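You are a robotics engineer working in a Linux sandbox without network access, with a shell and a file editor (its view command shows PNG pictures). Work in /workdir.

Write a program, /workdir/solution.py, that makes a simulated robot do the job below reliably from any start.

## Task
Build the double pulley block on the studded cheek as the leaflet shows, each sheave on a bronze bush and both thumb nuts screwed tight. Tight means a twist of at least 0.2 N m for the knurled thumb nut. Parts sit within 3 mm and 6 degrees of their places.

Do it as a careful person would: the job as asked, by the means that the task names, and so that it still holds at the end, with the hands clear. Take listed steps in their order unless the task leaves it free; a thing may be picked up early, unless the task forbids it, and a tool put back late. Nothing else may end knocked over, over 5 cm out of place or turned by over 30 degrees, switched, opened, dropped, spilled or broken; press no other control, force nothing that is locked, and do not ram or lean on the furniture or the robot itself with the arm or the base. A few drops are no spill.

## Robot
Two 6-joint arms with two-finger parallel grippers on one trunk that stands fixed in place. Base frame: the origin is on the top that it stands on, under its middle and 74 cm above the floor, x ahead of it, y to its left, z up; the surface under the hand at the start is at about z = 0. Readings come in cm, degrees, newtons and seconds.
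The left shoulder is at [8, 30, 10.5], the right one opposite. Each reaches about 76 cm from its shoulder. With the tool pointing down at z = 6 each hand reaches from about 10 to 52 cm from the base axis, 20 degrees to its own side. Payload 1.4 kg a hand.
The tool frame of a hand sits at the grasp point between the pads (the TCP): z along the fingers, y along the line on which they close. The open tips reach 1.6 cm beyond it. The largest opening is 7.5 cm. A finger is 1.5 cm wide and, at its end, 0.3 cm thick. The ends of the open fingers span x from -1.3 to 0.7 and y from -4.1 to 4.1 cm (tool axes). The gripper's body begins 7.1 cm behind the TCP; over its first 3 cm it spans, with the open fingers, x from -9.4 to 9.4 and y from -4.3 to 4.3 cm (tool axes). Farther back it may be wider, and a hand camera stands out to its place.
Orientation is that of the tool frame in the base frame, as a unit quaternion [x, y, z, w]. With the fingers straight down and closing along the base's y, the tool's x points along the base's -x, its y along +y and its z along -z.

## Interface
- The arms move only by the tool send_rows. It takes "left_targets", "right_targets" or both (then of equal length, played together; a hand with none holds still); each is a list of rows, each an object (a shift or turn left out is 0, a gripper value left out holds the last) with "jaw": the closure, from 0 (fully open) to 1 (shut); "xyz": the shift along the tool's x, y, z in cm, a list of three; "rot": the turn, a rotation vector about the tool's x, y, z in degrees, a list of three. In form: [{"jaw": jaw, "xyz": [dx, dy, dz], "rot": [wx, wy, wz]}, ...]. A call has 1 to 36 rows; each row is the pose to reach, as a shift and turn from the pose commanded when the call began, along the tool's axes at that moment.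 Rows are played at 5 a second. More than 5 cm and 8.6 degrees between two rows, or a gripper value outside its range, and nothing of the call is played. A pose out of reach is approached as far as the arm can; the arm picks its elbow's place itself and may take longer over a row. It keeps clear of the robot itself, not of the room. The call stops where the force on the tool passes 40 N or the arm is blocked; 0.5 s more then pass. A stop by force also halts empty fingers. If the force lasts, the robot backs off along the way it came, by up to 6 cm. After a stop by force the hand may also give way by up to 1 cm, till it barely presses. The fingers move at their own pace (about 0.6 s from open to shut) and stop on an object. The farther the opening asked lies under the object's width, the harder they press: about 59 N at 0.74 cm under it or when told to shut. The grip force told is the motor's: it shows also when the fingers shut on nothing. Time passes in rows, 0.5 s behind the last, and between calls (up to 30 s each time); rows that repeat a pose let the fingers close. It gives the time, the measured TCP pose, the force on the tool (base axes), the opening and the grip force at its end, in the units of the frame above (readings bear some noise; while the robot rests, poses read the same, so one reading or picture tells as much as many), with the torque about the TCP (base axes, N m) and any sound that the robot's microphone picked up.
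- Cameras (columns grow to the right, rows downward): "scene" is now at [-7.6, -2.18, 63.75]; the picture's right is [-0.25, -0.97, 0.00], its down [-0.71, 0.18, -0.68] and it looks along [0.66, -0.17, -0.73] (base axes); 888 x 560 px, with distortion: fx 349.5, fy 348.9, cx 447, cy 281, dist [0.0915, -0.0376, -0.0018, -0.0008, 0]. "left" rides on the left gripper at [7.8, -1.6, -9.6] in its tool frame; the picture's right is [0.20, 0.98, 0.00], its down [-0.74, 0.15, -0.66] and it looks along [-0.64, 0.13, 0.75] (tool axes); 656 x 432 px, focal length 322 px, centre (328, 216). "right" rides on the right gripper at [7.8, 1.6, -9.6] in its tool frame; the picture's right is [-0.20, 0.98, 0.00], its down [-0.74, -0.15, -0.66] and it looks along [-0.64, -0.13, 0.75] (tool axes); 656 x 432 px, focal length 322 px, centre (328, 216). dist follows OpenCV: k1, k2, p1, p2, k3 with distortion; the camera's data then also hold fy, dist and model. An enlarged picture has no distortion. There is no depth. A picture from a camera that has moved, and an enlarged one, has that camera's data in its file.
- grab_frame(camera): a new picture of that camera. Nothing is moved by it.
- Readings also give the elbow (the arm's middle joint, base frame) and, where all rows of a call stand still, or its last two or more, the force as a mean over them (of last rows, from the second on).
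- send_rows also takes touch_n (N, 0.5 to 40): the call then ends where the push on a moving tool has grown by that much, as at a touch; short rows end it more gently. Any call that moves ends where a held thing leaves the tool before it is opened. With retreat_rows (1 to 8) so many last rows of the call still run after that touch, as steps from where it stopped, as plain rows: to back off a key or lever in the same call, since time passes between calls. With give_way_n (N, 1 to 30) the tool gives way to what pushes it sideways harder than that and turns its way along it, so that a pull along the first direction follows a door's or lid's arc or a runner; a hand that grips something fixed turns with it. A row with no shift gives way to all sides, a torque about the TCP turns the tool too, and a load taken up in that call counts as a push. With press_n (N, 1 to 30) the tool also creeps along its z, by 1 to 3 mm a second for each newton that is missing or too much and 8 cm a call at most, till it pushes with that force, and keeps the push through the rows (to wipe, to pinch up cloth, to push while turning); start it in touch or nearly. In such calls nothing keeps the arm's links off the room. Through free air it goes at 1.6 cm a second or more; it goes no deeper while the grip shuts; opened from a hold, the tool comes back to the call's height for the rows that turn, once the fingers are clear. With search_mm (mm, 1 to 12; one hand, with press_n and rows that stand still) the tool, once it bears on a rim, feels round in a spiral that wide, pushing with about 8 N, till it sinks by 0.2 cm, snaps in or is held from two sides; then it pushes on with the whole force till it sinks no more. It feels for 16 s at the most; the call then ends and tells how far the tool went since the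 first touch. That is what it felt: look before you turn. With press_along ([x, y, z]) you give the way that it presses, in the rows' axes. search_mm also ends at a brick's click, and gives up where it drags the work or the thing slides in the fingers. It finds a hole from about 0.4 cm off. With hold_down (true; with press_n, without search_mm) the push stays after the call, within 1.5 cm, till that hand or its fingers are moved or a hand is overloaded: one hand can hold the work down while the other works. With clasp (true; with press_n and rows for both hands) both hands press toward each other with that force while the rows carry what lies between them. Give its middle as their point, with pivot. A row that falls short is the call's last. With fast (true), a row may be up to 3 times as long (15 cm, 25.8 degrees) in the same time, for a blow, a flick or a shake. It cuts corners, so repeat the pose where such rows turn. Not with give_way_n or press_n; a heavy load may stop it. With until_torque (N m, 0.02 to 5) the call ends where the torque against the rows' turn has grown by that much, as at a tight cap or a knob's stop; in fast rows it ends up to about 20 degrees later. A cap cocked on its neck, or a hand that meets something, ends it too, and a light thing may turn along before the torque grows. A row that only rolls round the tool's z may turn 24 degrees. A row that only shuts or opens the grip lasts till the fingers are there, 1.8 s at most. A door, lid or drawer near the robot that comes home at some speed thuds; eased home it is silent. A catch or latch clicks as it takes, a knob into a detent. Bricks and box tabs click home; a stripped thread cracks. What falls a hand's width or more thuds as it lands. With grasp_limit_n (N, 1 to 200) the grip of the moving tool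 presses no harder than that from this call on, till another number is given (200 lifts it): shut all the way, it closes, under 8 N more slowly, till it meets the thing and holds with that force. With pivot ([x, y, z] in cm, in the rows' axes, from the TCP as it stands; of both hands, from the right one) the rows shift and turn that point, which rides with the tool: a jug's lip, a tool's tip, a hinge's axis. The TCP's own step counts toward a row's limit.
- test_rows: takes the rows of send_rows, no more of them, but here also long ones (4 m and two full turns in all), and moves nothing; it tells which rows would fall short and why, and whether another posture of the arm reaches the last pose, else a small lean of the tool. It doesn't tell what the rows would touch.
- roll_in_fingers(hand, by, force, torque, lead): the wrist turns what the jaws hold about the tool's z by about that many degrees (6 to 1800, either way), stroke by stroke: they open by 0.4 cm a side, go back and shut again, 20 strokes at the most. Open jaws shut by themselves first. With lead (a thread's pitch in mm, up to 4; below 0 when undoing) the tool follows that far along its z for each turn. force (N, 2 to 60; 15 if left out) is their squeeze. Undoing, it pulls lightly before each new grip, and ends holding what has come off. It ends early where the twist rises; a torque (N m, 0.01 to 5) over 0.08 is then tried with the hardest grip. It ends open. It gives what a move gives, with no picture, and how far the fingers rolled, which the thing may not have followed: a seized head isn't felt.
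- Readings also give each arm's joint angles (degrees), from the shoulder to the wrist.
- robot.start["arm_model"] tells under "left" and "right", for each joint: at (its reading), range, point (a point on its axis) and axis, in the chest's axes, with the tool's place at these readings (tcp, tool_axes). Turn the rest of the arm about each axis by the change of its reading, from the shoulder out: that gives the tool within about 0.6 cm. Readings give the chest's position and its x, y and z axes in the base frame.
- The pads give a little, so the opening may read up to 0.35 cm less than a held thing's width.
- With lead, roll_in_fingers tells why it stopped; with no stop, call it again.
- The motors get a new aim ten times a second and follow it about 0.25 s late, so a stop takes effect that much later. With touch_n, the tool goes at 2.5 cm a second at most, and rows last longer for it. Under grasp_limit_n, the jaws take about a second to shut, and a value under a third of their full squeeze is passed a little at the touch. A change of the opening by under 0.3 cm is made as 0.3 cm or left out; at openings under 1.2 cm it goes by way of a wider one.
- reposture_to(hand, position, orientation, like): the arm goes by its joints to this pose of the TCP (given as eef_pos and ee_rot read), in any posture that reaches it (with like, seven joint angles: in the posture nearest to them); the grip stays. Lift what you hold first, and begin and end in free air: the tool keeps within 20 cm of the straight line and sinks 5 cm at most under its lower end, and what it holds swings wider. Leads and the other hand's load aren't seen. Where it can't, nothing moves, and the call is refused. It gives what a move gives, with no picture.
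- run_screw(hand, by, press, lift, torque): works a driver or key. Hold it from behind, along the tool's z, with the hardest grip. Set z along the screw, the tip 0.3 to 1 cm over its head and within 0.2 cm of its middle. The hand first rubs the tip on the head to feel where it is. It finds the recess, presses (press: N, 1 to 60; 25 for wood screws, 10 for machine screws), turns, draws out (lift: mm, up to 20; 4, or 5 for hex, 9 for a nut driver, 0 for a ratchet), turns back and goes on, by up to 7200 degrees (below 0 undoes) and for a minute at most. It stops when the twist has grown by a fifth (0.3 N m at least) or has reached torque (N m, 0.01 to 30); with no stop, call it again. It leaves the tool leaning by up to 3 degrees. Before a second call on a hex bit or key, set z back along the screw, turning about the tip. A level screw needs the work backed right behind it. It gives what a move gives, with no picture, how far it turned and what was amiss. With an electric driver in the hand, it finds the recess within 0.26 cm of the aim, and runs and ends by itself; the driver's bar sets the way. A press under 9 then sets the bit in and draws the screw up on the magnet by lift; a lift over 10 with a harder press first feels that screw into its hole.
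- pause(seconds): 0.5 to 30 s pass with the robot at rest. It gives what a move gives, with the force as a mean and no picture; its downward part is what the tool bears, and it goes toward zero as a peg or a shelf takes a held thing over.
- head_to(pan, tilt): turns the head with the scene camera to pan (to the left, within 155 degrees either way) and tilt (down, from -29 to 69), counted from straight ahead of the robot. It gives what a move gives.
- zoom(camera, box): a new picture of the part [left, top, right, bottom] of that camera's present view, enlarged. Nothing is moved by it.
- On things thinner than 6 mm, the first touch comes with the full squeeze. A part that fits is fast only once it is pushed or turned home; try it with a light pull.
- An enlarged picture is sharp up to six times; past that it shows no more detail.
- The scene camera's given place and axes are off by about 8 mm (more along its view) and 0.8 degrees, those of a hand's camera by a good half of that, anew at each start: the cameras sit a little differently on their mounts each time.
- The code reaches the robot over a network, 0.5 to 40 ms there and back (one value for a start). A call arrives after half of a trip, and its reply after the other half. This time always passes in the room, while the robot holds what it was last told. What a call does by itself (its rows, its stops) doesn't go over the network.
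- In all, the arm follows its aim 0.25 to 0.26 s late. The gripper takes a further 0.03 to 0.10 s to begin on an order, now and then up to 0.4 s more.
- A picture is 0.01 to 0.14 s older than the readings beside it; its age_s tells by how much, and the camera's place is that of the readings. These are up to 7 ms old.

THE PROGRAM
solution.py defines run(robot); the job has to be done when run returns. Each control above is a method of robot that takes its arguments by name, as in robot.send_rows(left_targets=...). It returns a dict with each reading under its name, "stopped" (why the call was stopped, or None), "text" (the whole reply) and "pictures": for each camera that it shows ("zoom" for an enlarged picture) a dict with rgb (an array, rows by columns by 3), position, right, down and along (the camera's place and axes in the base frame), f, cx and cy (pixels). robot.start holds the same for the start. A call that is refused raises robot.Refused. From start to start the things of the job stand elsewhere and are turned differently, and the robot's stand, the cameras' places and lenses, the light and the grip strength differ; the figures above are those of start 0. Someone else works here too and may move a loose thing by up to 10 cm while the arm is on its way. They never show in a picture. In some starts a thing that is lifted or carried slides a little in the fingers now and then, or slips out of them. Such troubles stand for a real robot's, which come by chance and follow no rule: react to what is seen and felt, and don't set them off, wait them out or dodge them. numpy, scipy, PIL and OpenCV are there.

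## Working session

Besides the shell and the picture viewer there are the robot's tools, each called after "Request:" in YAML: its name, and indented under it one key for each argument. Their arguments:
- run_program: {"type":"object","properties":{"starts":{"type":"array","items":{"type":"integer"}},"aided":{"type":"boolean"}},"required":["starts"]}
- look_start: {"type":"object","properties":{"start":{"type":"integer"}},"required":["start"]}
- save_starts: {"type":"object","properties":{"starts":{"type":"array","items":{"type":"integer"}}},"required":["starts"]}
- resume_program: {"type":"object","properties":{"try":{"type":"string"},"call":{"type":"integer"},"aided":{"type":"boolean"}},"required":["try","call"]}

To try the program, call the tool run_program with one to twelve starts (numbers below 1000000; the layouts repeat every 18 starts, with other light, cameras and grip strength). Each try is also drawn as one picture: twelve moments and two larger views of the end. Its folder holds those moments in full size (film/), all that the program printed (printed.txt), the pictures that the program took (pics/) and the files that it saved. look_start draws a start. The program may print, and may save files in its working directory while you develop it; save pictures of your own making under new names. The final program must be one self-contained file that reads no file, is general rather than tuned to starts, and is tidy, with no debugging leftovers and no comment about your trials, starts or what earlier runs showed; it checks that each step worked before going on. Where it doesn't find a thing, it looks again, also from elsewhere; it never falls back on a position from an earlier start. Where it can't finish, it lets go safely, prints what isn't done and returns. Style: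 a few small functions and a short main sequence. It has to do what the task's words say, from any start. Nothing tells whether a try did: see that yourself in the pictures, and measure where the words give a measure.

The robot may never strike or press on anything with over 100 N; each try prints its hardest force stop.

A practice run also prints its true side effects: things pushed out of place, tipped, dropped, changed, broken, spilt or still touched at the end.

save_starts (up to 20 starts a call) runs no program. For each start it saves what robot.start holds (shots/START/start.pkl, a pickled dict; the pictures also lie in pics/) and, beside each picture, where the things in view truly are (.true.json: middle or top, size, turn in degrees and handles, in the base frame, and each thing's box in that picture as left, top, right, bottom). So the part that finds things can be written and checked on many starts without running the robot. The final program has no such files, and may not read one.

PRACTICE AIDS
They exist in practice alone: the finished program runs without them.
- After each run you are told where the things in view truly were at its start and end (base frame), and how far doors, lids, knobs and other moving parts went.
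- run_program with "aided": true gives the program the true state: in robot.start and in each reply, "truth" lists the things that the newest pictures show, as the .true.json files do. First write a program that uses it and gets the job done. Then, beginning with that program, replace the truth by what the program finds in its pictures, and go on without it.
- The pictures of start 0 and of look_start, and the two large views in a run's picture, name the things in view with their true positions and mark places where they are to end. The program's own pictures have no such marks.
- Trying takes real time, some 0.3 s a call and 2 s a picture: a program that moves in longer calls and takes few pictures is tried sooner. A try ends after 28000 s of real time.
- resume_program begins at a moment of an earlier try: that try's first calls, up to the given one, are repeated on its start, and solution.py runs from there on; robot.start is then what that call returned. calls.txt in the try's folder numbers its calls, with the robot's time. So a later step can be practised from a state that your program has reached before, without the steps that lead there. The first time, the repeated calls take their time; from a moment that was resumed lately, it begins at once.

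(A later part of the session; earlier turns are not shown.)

View /tmp/m.png

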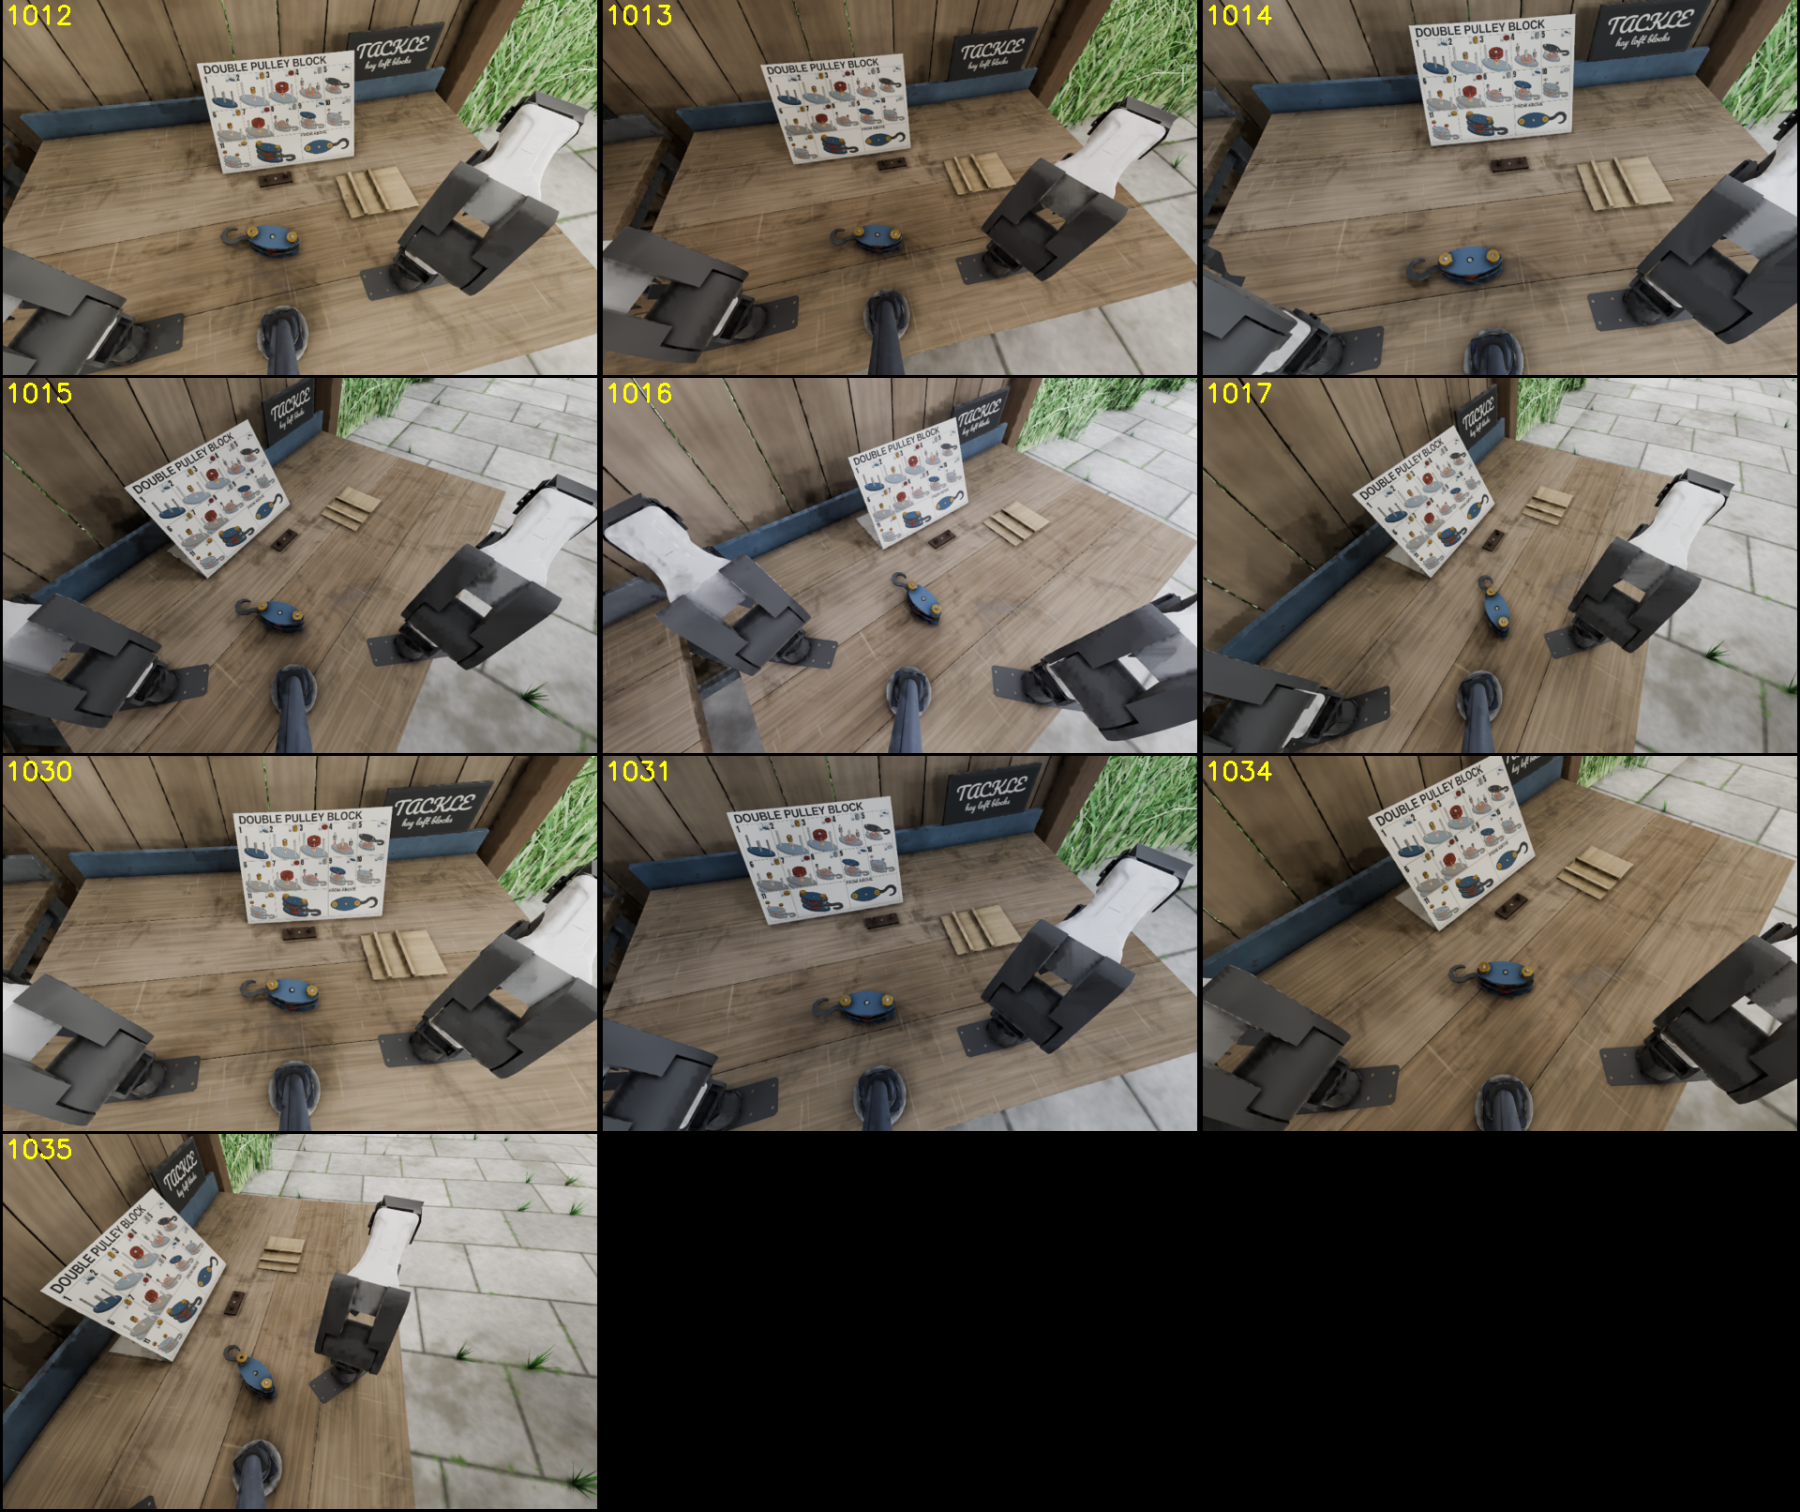

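View /tmp/n.png

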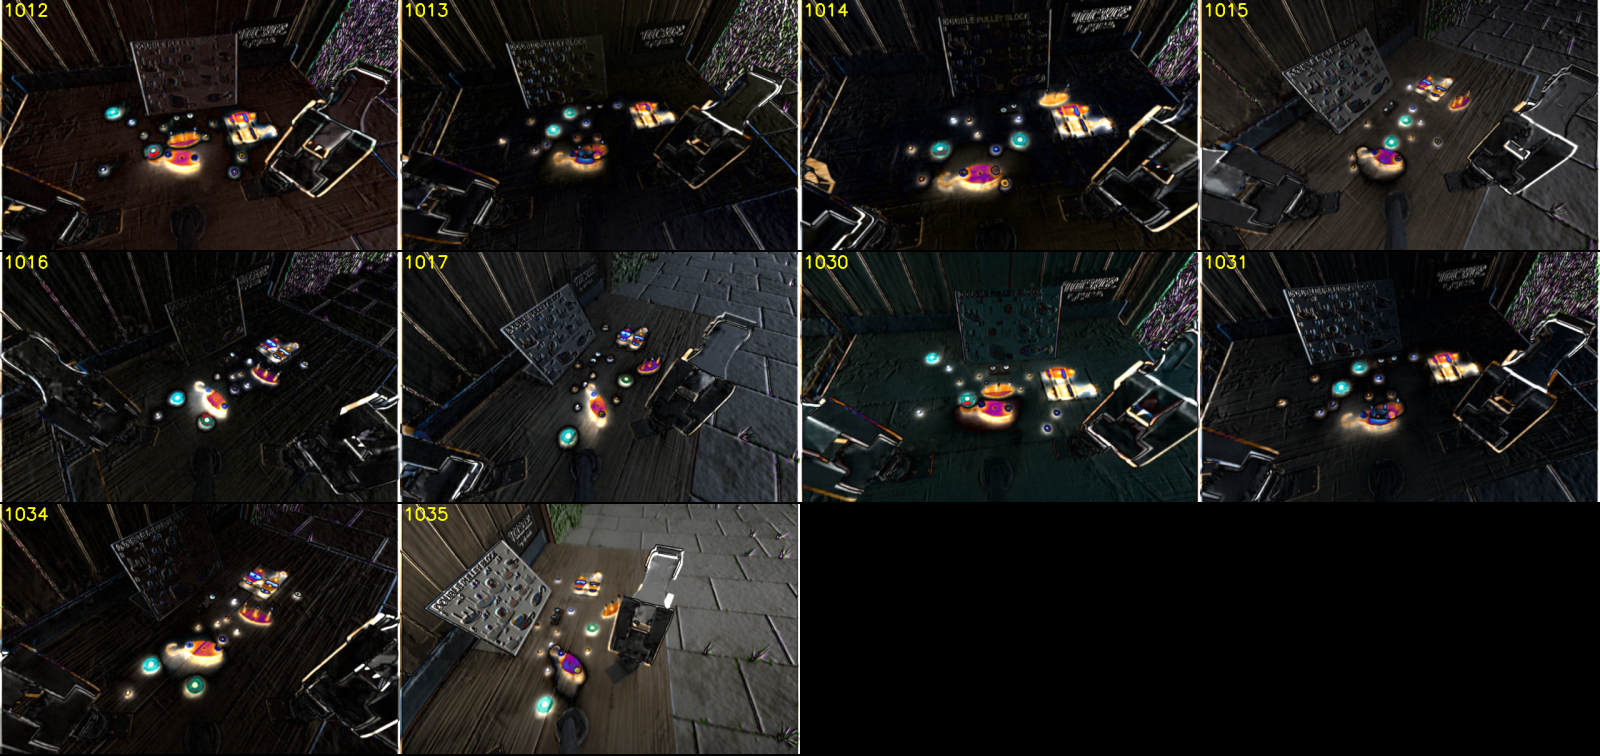

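```bash
cd /workdir && cat dev/src/40_hand.py dev/src/50_plan.py
```

```text
# ---------------------------------------------------------------- the hands

FULL_OPENING = 7.5


class Hand(Arm):
    """An arm with its camera. Its poses are true ones: it learns the errors of its joint readings."""

    def __init__(self, robot, side):
        super().__init__(side)
        self.robot, self.told, self.lens = robot, Arm(side), robot.start["pictures"][side]
        self.sightings, self.visit, self.load, self.held = [], 0, None, None
        self.note(robot.start)
        told_mount = inv(self.reading) @ camera_pose(self.lens)
        seen, _ = fit(View(self.lens, told_mount), fingers(self.opening), np.eye(4), [0.4] * 3 + [0.45] * 3, rounds=3)
        self.mount = inv(seen) @ told_mount

    def note(self, reply):
        self.reading = make_pose(reply[self.side + "_eef_pos"], Rotation.from_quat(reply[self.side + "_ee_rot"]))
        self.opening, self.aim = reply[self.side + "_opening"], self.reading
        return reply

    @property
    def joints(self):
        return self.told.joints_for(self.reading) + self.offsets

    @property
    def pose(self):
        return self.tool_pose(self.joints)

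    @property
    def solids(self):
        """The fingers and what they hold."""
        load = moved(self.load.shape, self.held) if self.load else []
        return moved(fingers(gripped_width(self.load.kind) if self.load else self.opening) + load, self.pose)

    def balls(self, opening=None):
        """Balls that cover the hand, opened at least that far, and its load."""
        balls = hand_balls(self.side, round(max(self.opening, opening or 0), 1))
        return np.vstack([balls, load_balls(self.load.kind, self.held)]) if self.load else balls

    def move(self, *targets, opening=None, pace=2.6, touching=False, **options):
        """Takes the tool through the targets, by pace cm a row at most.

        What a free move falls short by is made up for in the next one; after a move in touch it is not.
        """
        poses, limit = [self.aim], 22 if options.get("fast") else 8.3
        for target in targets:
            start, joints = poses[-1], np.clip(self.joints_for(target), *self.stops())
            step = difference(start, self.told.tool_pose(joints - self.offsets))
            count = int(max(norm(step[:3]) / pace, norm(step[3:]) / limit)) + 1
            poses += [nudged(start, step * (row + 1) / count) for row in range(count)]
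        jaw = {} if opening is None else {"jaw": float(np.clip(1 - opening / FULL_OPENING, 0, 1))}
        for first in range(0, len(poses) - 1, 36):
            steps = [difference(np.eye(4), inv(poses[first]) @ pose).tolist() for pose in poses[first + 1:first + 37]]
            rows = [{"xyz": step[:3], "rot": step[3:], **jaw} for step in steps]
            reply = self.note(self.robot.send_rows(**{self.side + "_targets": rows}, **options))
            stopped = reply["stopped"] or ""
            if self.load and ("left the tool" in stopped or self.opening < gripped_width(self.load.kind) - 0.6):
                thing, self.load = self.load, None
                thing.lost = True
                raise Trouble(f"the {thing.kind} is not in the fingers")
            if "the force" in stopped or "blocked" in stopped:
                raise Trouble(f"the {self.side} hand has met something")
            if stopped:
                return reply
        if touching:
            self.aim = poses[-1]
        return reply

    def settle(self, target, tolerance=0.06):
        """Works the tool onto the target against the joints' friction, but not against what holds it far off."""
        before = np.inf
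        for _ in range(5):
            miss = norm(difference(self.pose, target) * [1, 1, 0.5, 0.04, 0.04, 0.06])
            if miss < tolerance or miss > max(0.6, 0.8 * before):
                break
            self.move(target)
            before = miss

    def lift(self, height):
        """Raises the fingertips, and any load, straight up to that height at least."""
        lowest = min(apply(self.pose, [0, 0, 1.6])[2], (self.pose @ self.held)[2, 3] if self.load else np.inf)
        if lowest < height - 0.5:
            self.move(shift(z=height - lowest) @ self.pose, pace=1.5)

    def set_opening(self, opening):
        self.visit += 1
        return self.move(self.pose, self.pose, opening=opening)

    def look(self, point, span):
        """An enlarged picture that shows about span cm round the point."""
        box = View(self.lens, self.pose @ self.mount).box_round(point, span)
        return View(self.robot.zoom(camera=self.side, box=box)["pictures"]["zoom"], self.pose @ self.mount)

    def learn(self, name, seen, height):
        """Corrects the joint offsets by the sighting of a thing that stands upright at a known height."""
        in_tool = inv(self.pose) @ seen
        del self.sightings[16:-40]
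        self.sightings.append((f"{name} {self.visit}", self.joints - self.offsets, in_tool, height))
        groups = np.array([sighting[0] for sighting in self.sightings])
        same = groups[:, None] == groups

        def misfit(offsets):
            poses = np.array([self.tool_pose(joints + offsets) @ local for _, joints, local, _ in self.sightings])
            wander = poses[:, :2, 3] - same @ poses[:, :2, 3] / same.sum(1, keepdims=True)
            heights = poses[:, 2, 3] - [sighting[3] for sighting in self.sightings]
            return np.r_[wander.ravel() / 0.1, heights / 0.12, poses[:, :2, 2].ravel() / 0.006,
                         offsets / [1, 1, 1, 2, 2, 3]]

        self.offsets = least_squares(misfit, self.offsets, loss="soft_l1", max_nfev=4).x
        return self.pose @ in_tool
# ---------------------------------------------------------------- planning

PARKED = {side: np.array([swing, -30.0, 122.0, -15.0, 0.0, 0.0]) for side, swing in (("left", 60), ("right", -60))}
FOOT = [Round([(5.5, 0), (5.5, 14)]), Box([-4, -10.4, 0], [4, 10.4, 5.7])]
PAD, TIPS = np.array([-0.1, 0.0, 1.05]), [[-0.6, 0, 1.6], [0.6, 0, 1.6]]
DOWN, CAMERA_SLANT = turn("y", 180), 25
NUT_OPENING, FORK_OPENING, NUT_SEAT, PITCH, TWIST = 4.2, 2.9, 6.25, 0.125, 0.35


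@functools.lru_cache(maxsize=None)
def hand_balls(side, opening):
    """Balls (x, y, z, radius) that cover the hand and a margin round it, in the tool frame."""
    balls = []
    for z in (1.6, 1.2, 0.7, 0.1, -0.6, -1.4, -2.2, -3.1, -4.0, -4.8, -5.6):
        back, thick = (np.interp(z, Finger.HEIGHTS, sizes) for sizes in (Finger.BACKS, Finger.THICKS))
        for x, y in itertools.product(np.linspace(back, Finger.FRONT, int(3 + 0.5 * (1.6 - z))), (0, thick)):
            balls += [(x, sign * (opening / 2 + y), z, 0.08 + 0.06 * (1.6 - z)) for sign in (-1, 1)]
    balls += [(x, y, -7.6, 1.8) for x in np.linspace(-9, -0.5, 5) for y in np.linspace(-3.3, 3.3, 4)]
    balls += [(-4.4, 0, z, 3.6) for z in (-11, -14, -17)]
    balls += list(np.linspace((0, 0, -12.5, 1.2), (7.8, 1.6 if side == "right" else -1.6, -9.6, 1.7), 5))
    return np.array(balls)


def load_balls(kind, held):
    """Balls that cover a held part and a margin round it, in the tool frame."""
    points = np.vstack([apply(solid.pose, line[::3])
                        for solid in moved(SHAPES[kind], held) for line in solid.lines([99, 0, 0])])
    return np.c_[points, np.full(len(points), 0.5)]


def body(arm, joints, balls):
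    """The balls of hand and forearm in the base frame."""
    _, elbow, forearm, tool = arm.links(joints)
    line = np.vstack([np.linspace(elbow[:3, 3], forearm[:3, 3], 5), apply(forearm, [[0, 0, -WRIST], [4, 0, -WRIST]])])
    return np.vstack([np.c_[apply(tool, balls[:, :3]), balls[:, 3]], np.c_[line, np.full(len(line), 4.6)]])


def nearness(gaps, room=1.5):
    """A cost that grows as a gap closes, and is endless where it has."""
    return np.where(gaps > 0, 1.5 / room * np.maximum(room - gaps, 0) ** 2, np.inf)


def crowding(bodies, solids):
    """For each body the cost of its nearness to the bench and to the solids."""
    bodies = np.asarray(bodies)
    cost = np.where((bodies[..., 2] > bodies[..., 3]).all(1), 0.0, np.inf)
    for solid in solids:
        points, reach = apply(inv(solid.pose), bodies[..., :3]), bodies[..., 3:] + solid.margin + solid.room
        near = ((points > solid.low - reach) & (points < solid.high + reach)).all(-1)
        gaps = np.full(near.shape, solid.room)
        gaps[near] = solid.gap(points[near]) - bodies[near, 3] - solid.margin
        cost += nearness(gaps.min(1), solid.room)
    return cost


def limbs(arm, joints, radius, count=2):
    """The first so many of upper arm, forearm and hand as a chain of balls."""
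    ends = [link[:3, 3] for link in arm.links(joints)]
    line = np.vstack([np.linspace(a, b, 8) for a, b in zip(ends, ends[1:count + 1])])
    return Balls(np.c_[line, np.full(len(line), radius)])


@functools.lru_cache(maxsize=None)
def parked_arm(side):
    """The other arm as it is parked."""
    other = Arm("left" if side == "right" else "right")
    return moved(FOOT, shift(*other.base[:2])) + [limbs(other, PARKED[other.side], 7.0, count=3)]


def hindrance(arm, postures, balls, solids):
    """For each posture the cost of coming near the solids, the arm itself or the other arm's parking place."""
    bodies = np.array([body(arm, posture, balls) for posture in postures])
    hands = np.array([apply(inv(arm.links(posture)[0]), points[:len(balls), :3])
                      for posture, points in zip(postures, bodies)])
    from_upper_arm = (norm(np.minimum(hands, [np.inf, np.inf, 0]), axis=2) - balls[:, 3]).min(1)
    stretch = 0.005 * np.maximum(40 - np.asarray(postures)[:, 2], 0) ** 2
    robot = moved(FOOT, shift(*arm.base[:2])) + parked_arm(arm.side)
    return crowding(bodies, solids + robot) + nearness(from_upper_arm - 5.2) + stretch


def rate(arm, options, balls, solids):
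    """The cost of each option, a list of tool poses that the arm has to take."""
    joints, (low, high) = np.array([[arm.joints_for(pose) for pose in poses] for poses in options]), arm.stops(0.5)
    slacks = np.minimum(joints - low, high - joints).min((1, 2))
    costs = np.where(slacks > 0, 0.03 * np.maximum(10 - slacks, 0) ** 2 + 0.002 * abs(joints[:, 0, 5]), np.inf)
    usable = np.isfinite(costs)
    for postures in np.swapaxes(joints[usable], 0, 1) if usable.any() else ():
        costs[usable] += hindrance(arm, postures, balls, solids)
    return costs


def grasp_for(thing, yaw, lean):
    """A tool pose in the thing's frame that puts the pads on its middle, as far as what it lies on allows."""
    middle = thing.pose @ shift(z=4.8 if thing.kind == "cheek" else height_of(thing.kind) / 2)
    grasp = middle @ turn("z", yaw) @ turn("y", -lean) @ DOWN @ shift(*-PAD) @ shift(z=-0.2 * thing.toppled)
    floor = thing.level if thing.level < 1.2 else 0
    return inv(thing.pose) @ shift(z=max(floor + 0.2 - apply(grasp, TIPS)[:, 2].min(), 0)) @ grasp


def hover_for(thing, grasp):
    """The grasp drawn back along the fingers until they are above all low things."""
    rise = max(thing.pose[2, 3] + height_of(thing.kind), 2.6) + 1.5 - apply(grasp, [0, 0, 1.6])[2]
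    return grasp @ shift(z=-rise / max(-grasp[2, 2], 0.5))


def approach_opening(kind):
    return min(gripped_width(kind) + 1.3, 7.1)


def lean_costs(thing):
    """The cost of each angle between the fingers and the thing's axis.

    A leaning washer is best seen aslant, which shows its tilt. Only the nut has to be taken from its top end.
    """
    if not thing.toppled:
        return {lean: 0.1 * abs(lean) for lean in (0, 6, 12, 18, 24, 30, 35, 40, 44, 47, -10, -20, -30, -40)}
    if thing.kind == "washer":
        return {lean: 0.1 * abs(abs(lean + CAMERA_SLANT) - 55) for lean in range(-75, 71, 5)}
    ends = (0,) if thing.kind == "nut" else (0, 180)
    return {lean: 0.3 * min(abs(abs(lean) - end) for end in ends) for lean in range(-150, 151, 5)}


def pick_options(arms, thing, solids):
    """The ways to pick the thing up as (cost, arm, grasp in the thing's frame), the best first."""
    yaws = (0, 180) if thing.kind in PLATES[1:] else range(0, 360, 10)
    ways = [(grasp_for(thing, yaw, lean), cost) for yaw in yaws for lean, cost in lean_costs(thing).items()]
    ways = [(local, cost) for local, cost in ways
            if abs((thing.pose @ local)[2, 1]) < 0.25 < -(thing.pose @ local)[2, 2]]
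    paths = [[pose, shift(z=1) @ pose, hover_for(thing, pose)] for pose in (thing.pose @ local for local, _ in ways)]
    options = []
    for arm in arms:
        costs = rate(arm, paths, hand_balls(arm.side, approach_opening(thing.kind)), solids)
        costs += 0.03 * norm(thing.middle - arm.base)
        options += [(cost + extra, arm, local) for cost, (local, extra) in zip(costs, ways) if cost < np.inf]
    return sorted(options, key=FIRST)


def resting_height(held):
    """How far above its seat a held part is let go, so that the fingertips stay clear."""
    return max(0.25 - apply(inv(held), TIPS)[:, 2].min(), 0.1)


def viewing_pose(side, kind, over):
    """The tool pose from which the camera sees the block past the held part."""
    return shift(z=0.4) @ over @ shift(y=(4 if side == "left" else -4) if kind in PLATES else 0)


def seat_option(arm, kind, held, seat, solids):
    """The best turn of the seat about its axis for putting the held part on it, or None."""
    yaws = (0, 180) if kind in PLATES else range(0, 360, 10)
    paths, viewing = [], []
    for yaw in yaws:
        low = seat @ turn("z", yaw) @ inv(held)
        over = shift(z=(2.0 if kind == "cheek" else STUD_TOP + 0.5) - seat[2, 3]) @ low
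        paths.append([shift(z=resting_height(held)) @ low, over])
        viewing.append(arm.joints_for(shift(z=0.3) @ viewing_pose(arm.side, kind, over)))
    balls = hand_balls(arm.side, round(gripped_width(kind) + 0.8, 1))
    costs = rate(arm, paths, balls, solids)
    costs += hindrance(arm, viewing, np.vstack([balls, load_balls(kind, held)]), solids)
    if kind == "hook plate":
        hooks = [np.c_[apply(seat @ turn("z", yaw), circle(2.3, 0) + [10.8, 0, 0]), np.full(52, 0.7)] for yaw in yaws]
        costs += crowding(hooks, solids)
    return yaws[costs.argmin()] if costs.min() < np.inf else None


def detours(arm, start, goal):
    """Pairs of postures to pass between two others, with a cost: low and short ones first, then any."""
    def via(joints, height, drawn_in):
        pose = arm.tool_pose(joints)
        outward = pose[:2, 3] - arm.base[:2]
        return arm.joints_for(shift(*(-outward * drawn_in / norm(outward)), max(height - pose[2, 3], 0)) @ pose)

    top, random = max(arm.tool_pose(start)[2, 3], arm.tool_pose(goal)[2, 3]), np.random.default_rng()
    for rise, first, last in itertools.product((0, 3, 7, 12), (0, 8), (0, 8)):
        yield 0.1 * rise + 0.05 * (first + last), via(start, top + rise, first), via(goal, top + rise, last)
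    for _ in range(200):
        vias = [via(end, top + random.uniform(0, 12), random.uniform(-4, 10)) for end in (start, goal)]
        yield 3, *random.normal(vias, [10, 0, 0, 6, 0, 25])


def eased(solid, balls):
    """The solid with its margin cut back as far as the balls are within it already."""
    other = copy.copy(solid)
    other.margin = min(solid.margin, (solid.gap(apply(inv(solid.pose), balls[:, :3])) - balls[:, 3]).min() - 0.2)
    return other


def route(arm, start, goal, balls, solids):
    """Tool poses a row apart along a free way between two postures."""
    solids = [eased(solid, body(arm, start, balls)) for solid in solids]
    best, least = (np.inf, None), hindrance(arm, [goal], balls, solids)[0]
    for extra, *vias in detours(arm, start, goal) if least < np.inf else ():
        if best[0] < least + extra + 0.5:
            break
        corners, postures = [start, *np.clip(vias, *arm.stops(3)), goal], [start]
        for a, b in zip(corners, corners[1:]):
            length = norm(arm.tool_pose(a)[:3, 3] - arm.tool_pose(b)[:3, 3])
            spin = abs(b - a)[[0, 4, 5]].sum() + abs((b - a)[1:4].sum())
            postures += list(np.linspace(a, b, int(max(length / 2.5, spin / 7, abs(b - a)[:3].max() / 4)) + 2)[1:])
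        on_the_way = [posture for posture in postures[1:-1] if abs(posture - start).max() > 3] + [goal]
        best = min(best, (hindrance(arm, on_the_way, balls, solids).max() + extra, postures), key=FIRST)
    if best[0] == np.inf:
        raise Trouble("there is no free way for the arm")
    return [arm.tool_pose(posture) for posture in best[1][1:]]


def work_spot(block, solids):
    """The pose for the cheek where both arms reach it and there is room round it; its own if that will do."""
    spots = [block.pose] + [shift(x, y) @ turn("z", yaw) for x in np.arange(16, 33, 1.5)
                            for y in np.arange(-12, 13, 1.5) for yaw in range(0, 180, 15)]
    rim = [[sign * x, sign * y, 0.9] for sign in (1, -1) for x, y in ((-5, 0), (-2.5, 1), (0, 1.3), (2.5, 1))]
    points = np.array([apply(spot, rim) for spot in spots])
    studs = points[:, [0, 4]]
    reach = np.max([norm(studs[..., :2] - base[:2], axis=2).max(1) for base in BASES.values()], axis=0)
    costs = 0.3 * np.maximum(reach - 39, 0) ** 2 + 0.3 * np.maximum(18 - norm(studs, axis=2).min(1), 0) ** 2
    for solid in solids:
        wanted = 14 if solid.high[2] > 8 else 6
        costs += np.maximum(wanted - solid.gap(apply(inv(solid.pose), points)).min(1), 0) ** 2
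    costs += [spot[0, 0] ** 2 for spot in spots]
    costs[0] -= 2
    return spots[costs.argmin()]


def free_spot(arm, kind, held, solids):
    """A pose for a held part on a free piece of the bench, as upright as the fingers allow."""
    rim = np.vstack([load_balls(kind, held)[:, :3], TIPS])
    tools = [shift(*arm.base[:2]) @ turn("z", swing) @ shift(out) @ turn("z", roll) @ turn("y", -lean) @ DOWN
             for swing in range(-60, 61, 8) for out in range(24, 45, 5)
             for roll in (-90, 0, 90) for lean in range(-45, 51, 5)]
    tools = [shift(z=-apply(tool, rim)[:, 2].min()) @ tool for tool in tools]
    costs = rate(arm, [[shift(z=0.6) @ tool] for tool in tools], hand_balls(arm.side, approach_opening(kind)), solids)
    costs += [(0.1 if kind == "washer" else 0.4) * tilt_of(tool @ held) + 0.03 * abs(tool[1, 3]) for tool in tools]
    for solid in solids:
        room = solid.gap(apply(inv(solid.pose), [(tool @ held)[:3, 3] for tool in tools])) - SHAPES[kind][0].radius
        costs += 0.5 * np.maximum(7 - room, 0) ** 2
    return tools[costs.argmin()] @ held


def nut_grip(arm, nut, roll):
    """The upright tool pose that grips a nut on its stud, with the wrist rolled that far."""
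    return shift(*nut[:2, 3], nut[2, 3] + 1.9) @ turn("z", arm.swing_to(nut[:2, 3]) + roll) @ DOWN


def fork_poses(nut, away):
    """Tool poses with the fingers astride a nut on its stud, coming from about that direction."""
    return [shift(*nut[:3, 3]) @ turn("z", away + yaw) @ shift(-1.2, 0, 0.25 + 0.58 * np.sin(np.radians(lean)))
            @ turn("y", lean) @ turn("z", roll) @ DOWN @ shift(z=-1.6)
            for yaw in range(-45, 46, 15) for lean in range(25, 76, 5) for roll in (0, 180)]


def screwing_plan(arms, nut, other, solids):
    """The arm that turns the nut and the rolls of its stroke; the other arm and its pose astride the other nut."""
    away = np.degrees(np.arctan2(*(other - nut)[1::-1, 3]))
    forks, rolls, plans = fork_poses(other, away), np.arange(100, -101, -10), []
    for arm, helper in itertools.permutations(arms):
        grips, balls = [nut_grip(arm, nut, roll) for roll in rolls], hand_balls(arm.side, NUT_OPENING)
        usable = rate(arm, [[shift(z=0.6) @ grip] for grip in grips], balls, solids) < np.inf
        worker = [Balls(np.vstack([body(arm, arm.joints_for(shift(z=z) @ grip), balls) for z in (0, 3)]))
                  for grip in grips]
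        paths = [[fork, shift(z=3) @ fork] for fork in forks]
        for cost, fork in zip(rate(helper, paths, hand_balls(helper.side, NUT_OPENING), solids), forks):
            if cost < np.inf:
                held = body(helper, helper.joints_for(fork), hand_balls(helper.side, FORK_OPENING))
                free = usable & [(solid.gap(held[:, :3]) - held[:, 3]).min() > 0.8 for solid in worker]
                sweep = max((rolls[free & (np.cumsum(~free) == gaps)] for gaps in range(len(rolls))), key=len)
                if len(sweep) > 4:
                    askew = abs(fork[:2, 1] @ turn("z", away)[:2, 0])
                    plans.append((cost + 60 / len(sweep) + 2 * askew**2 + 2 * fork[2, 2], arm, sweep, helper, fork))
    if not plans:
        raise Trouble("there is no room to turn the nut")
    return min(plans, key=FIRST)[1:]
```

```bash
cd /workdir && grep -v zoom runs/046_start1035/calls.txt | tail -n 75 | cut -c1-200; ls runs/046_start1035; ls runs/046_start1035/film; cat runs/046_start1035/printed.txt
```

```text
680 1030.6 s send_rows
681 1031.6 s send_rows
682 1033.7 s send_rows
684 1036.8 s send_rows
685 1037.9 s send_rows
686 1041.9 s send_rows
687 1042.8 s send_rows
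688 1045.0 s send_rows
690 1048.1 s send_rows
691 1049.2 s send_rows
692 1053.2 s send_rows
693 1054.1 s send_rows
694 1056.3 s send_rows
696 1059.5 s send_rows
697 1060.6 s send_rows
698 1064.6 s send_rows
699 1065.5 s send_rows
700 1067.7 s send_rows
702 1071.3 s send_rows
703 1072.6 s send_rows
704 1076.6 s send_rows
705 1077.6 s send_rows
706 1079.7 s send_rows
708 1083.3 s send_rows
709 1084.4 s send_rows
710 1087.5 s send_rows
711 1088.7 s send_rows
712 1089.6 s send_rows
714 1093.1 s send_rows
715 1094.6 s send_rows
716 1096.6 s send_rows
717 1097.8 s send_rows
718 1098.5 s send_rows
720 1102.3 s send_rows
723 1112.7 s send_rows
724 1114.8 s send_rows
725 1116.0 s send_rows
726 1116.9 s send_rows
727 1125.5 s send_rows
728 1127.2 s send_rows
729 1137.5 s send_rows
730 1139.8 s send_rows
731 1140.9 s send_rows
732 1148.8 s send_rows
733 1151.2 s send_rows
734 1151.2 s grab_frame
758 1162.6 s send_rows
759 1164.9 s send_rows
760 1165.9 s send_rows
761 1174.1 s send_rows
762 1176.5 s send_rows
763 1176.5 s grab_frame
787 1188.0 s send_rows
788 1190.3 s send_rows
789 1191.3 s send_rows
790 1199.5 s send_rows
791 1201.8 s send_rows
792 1201.9 s grab_frame
816 1213.8 s send_rows
817 1216.2 s send_rows
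818 1217.2 s send_rows
819 1225.3 s send_rows
820 1227.6 s send_rows
821 1227.7 s grab_frame
845 1239.3 s send_rows
846 1241.7 s send_rows
847 1242.7 s send_rows
848 1250.9 s send_rows
849 1253.3 s send_rows
850 1253.3 s grab_frame
874 1265.6 s send_rows
875 1268.0 s send_rows
876 1269.0 s send_rows
877 1277.2 s send_rows
878 1279.5 s send_rows
calls.txt
film
film.png
pics
printed.txt
solution.py
00_0s.png
01_64s.png
02_118s.png
03_186s.png
04_277s.png
05_389s.png
06_482s.png
07_669s.png
08_920s.png
09_1137s.png
10_1202s.png
11_1280s.png
Setback: the sheave is not where it was
Setback: the right arm did not get there
Setback: the right arm did not get there
Setback: the right arm did not get there
Setback: the right arm did not get there
Setback: the right arm did not get there
Setback: the right arm did not get there
Not done: tightening a nut
```

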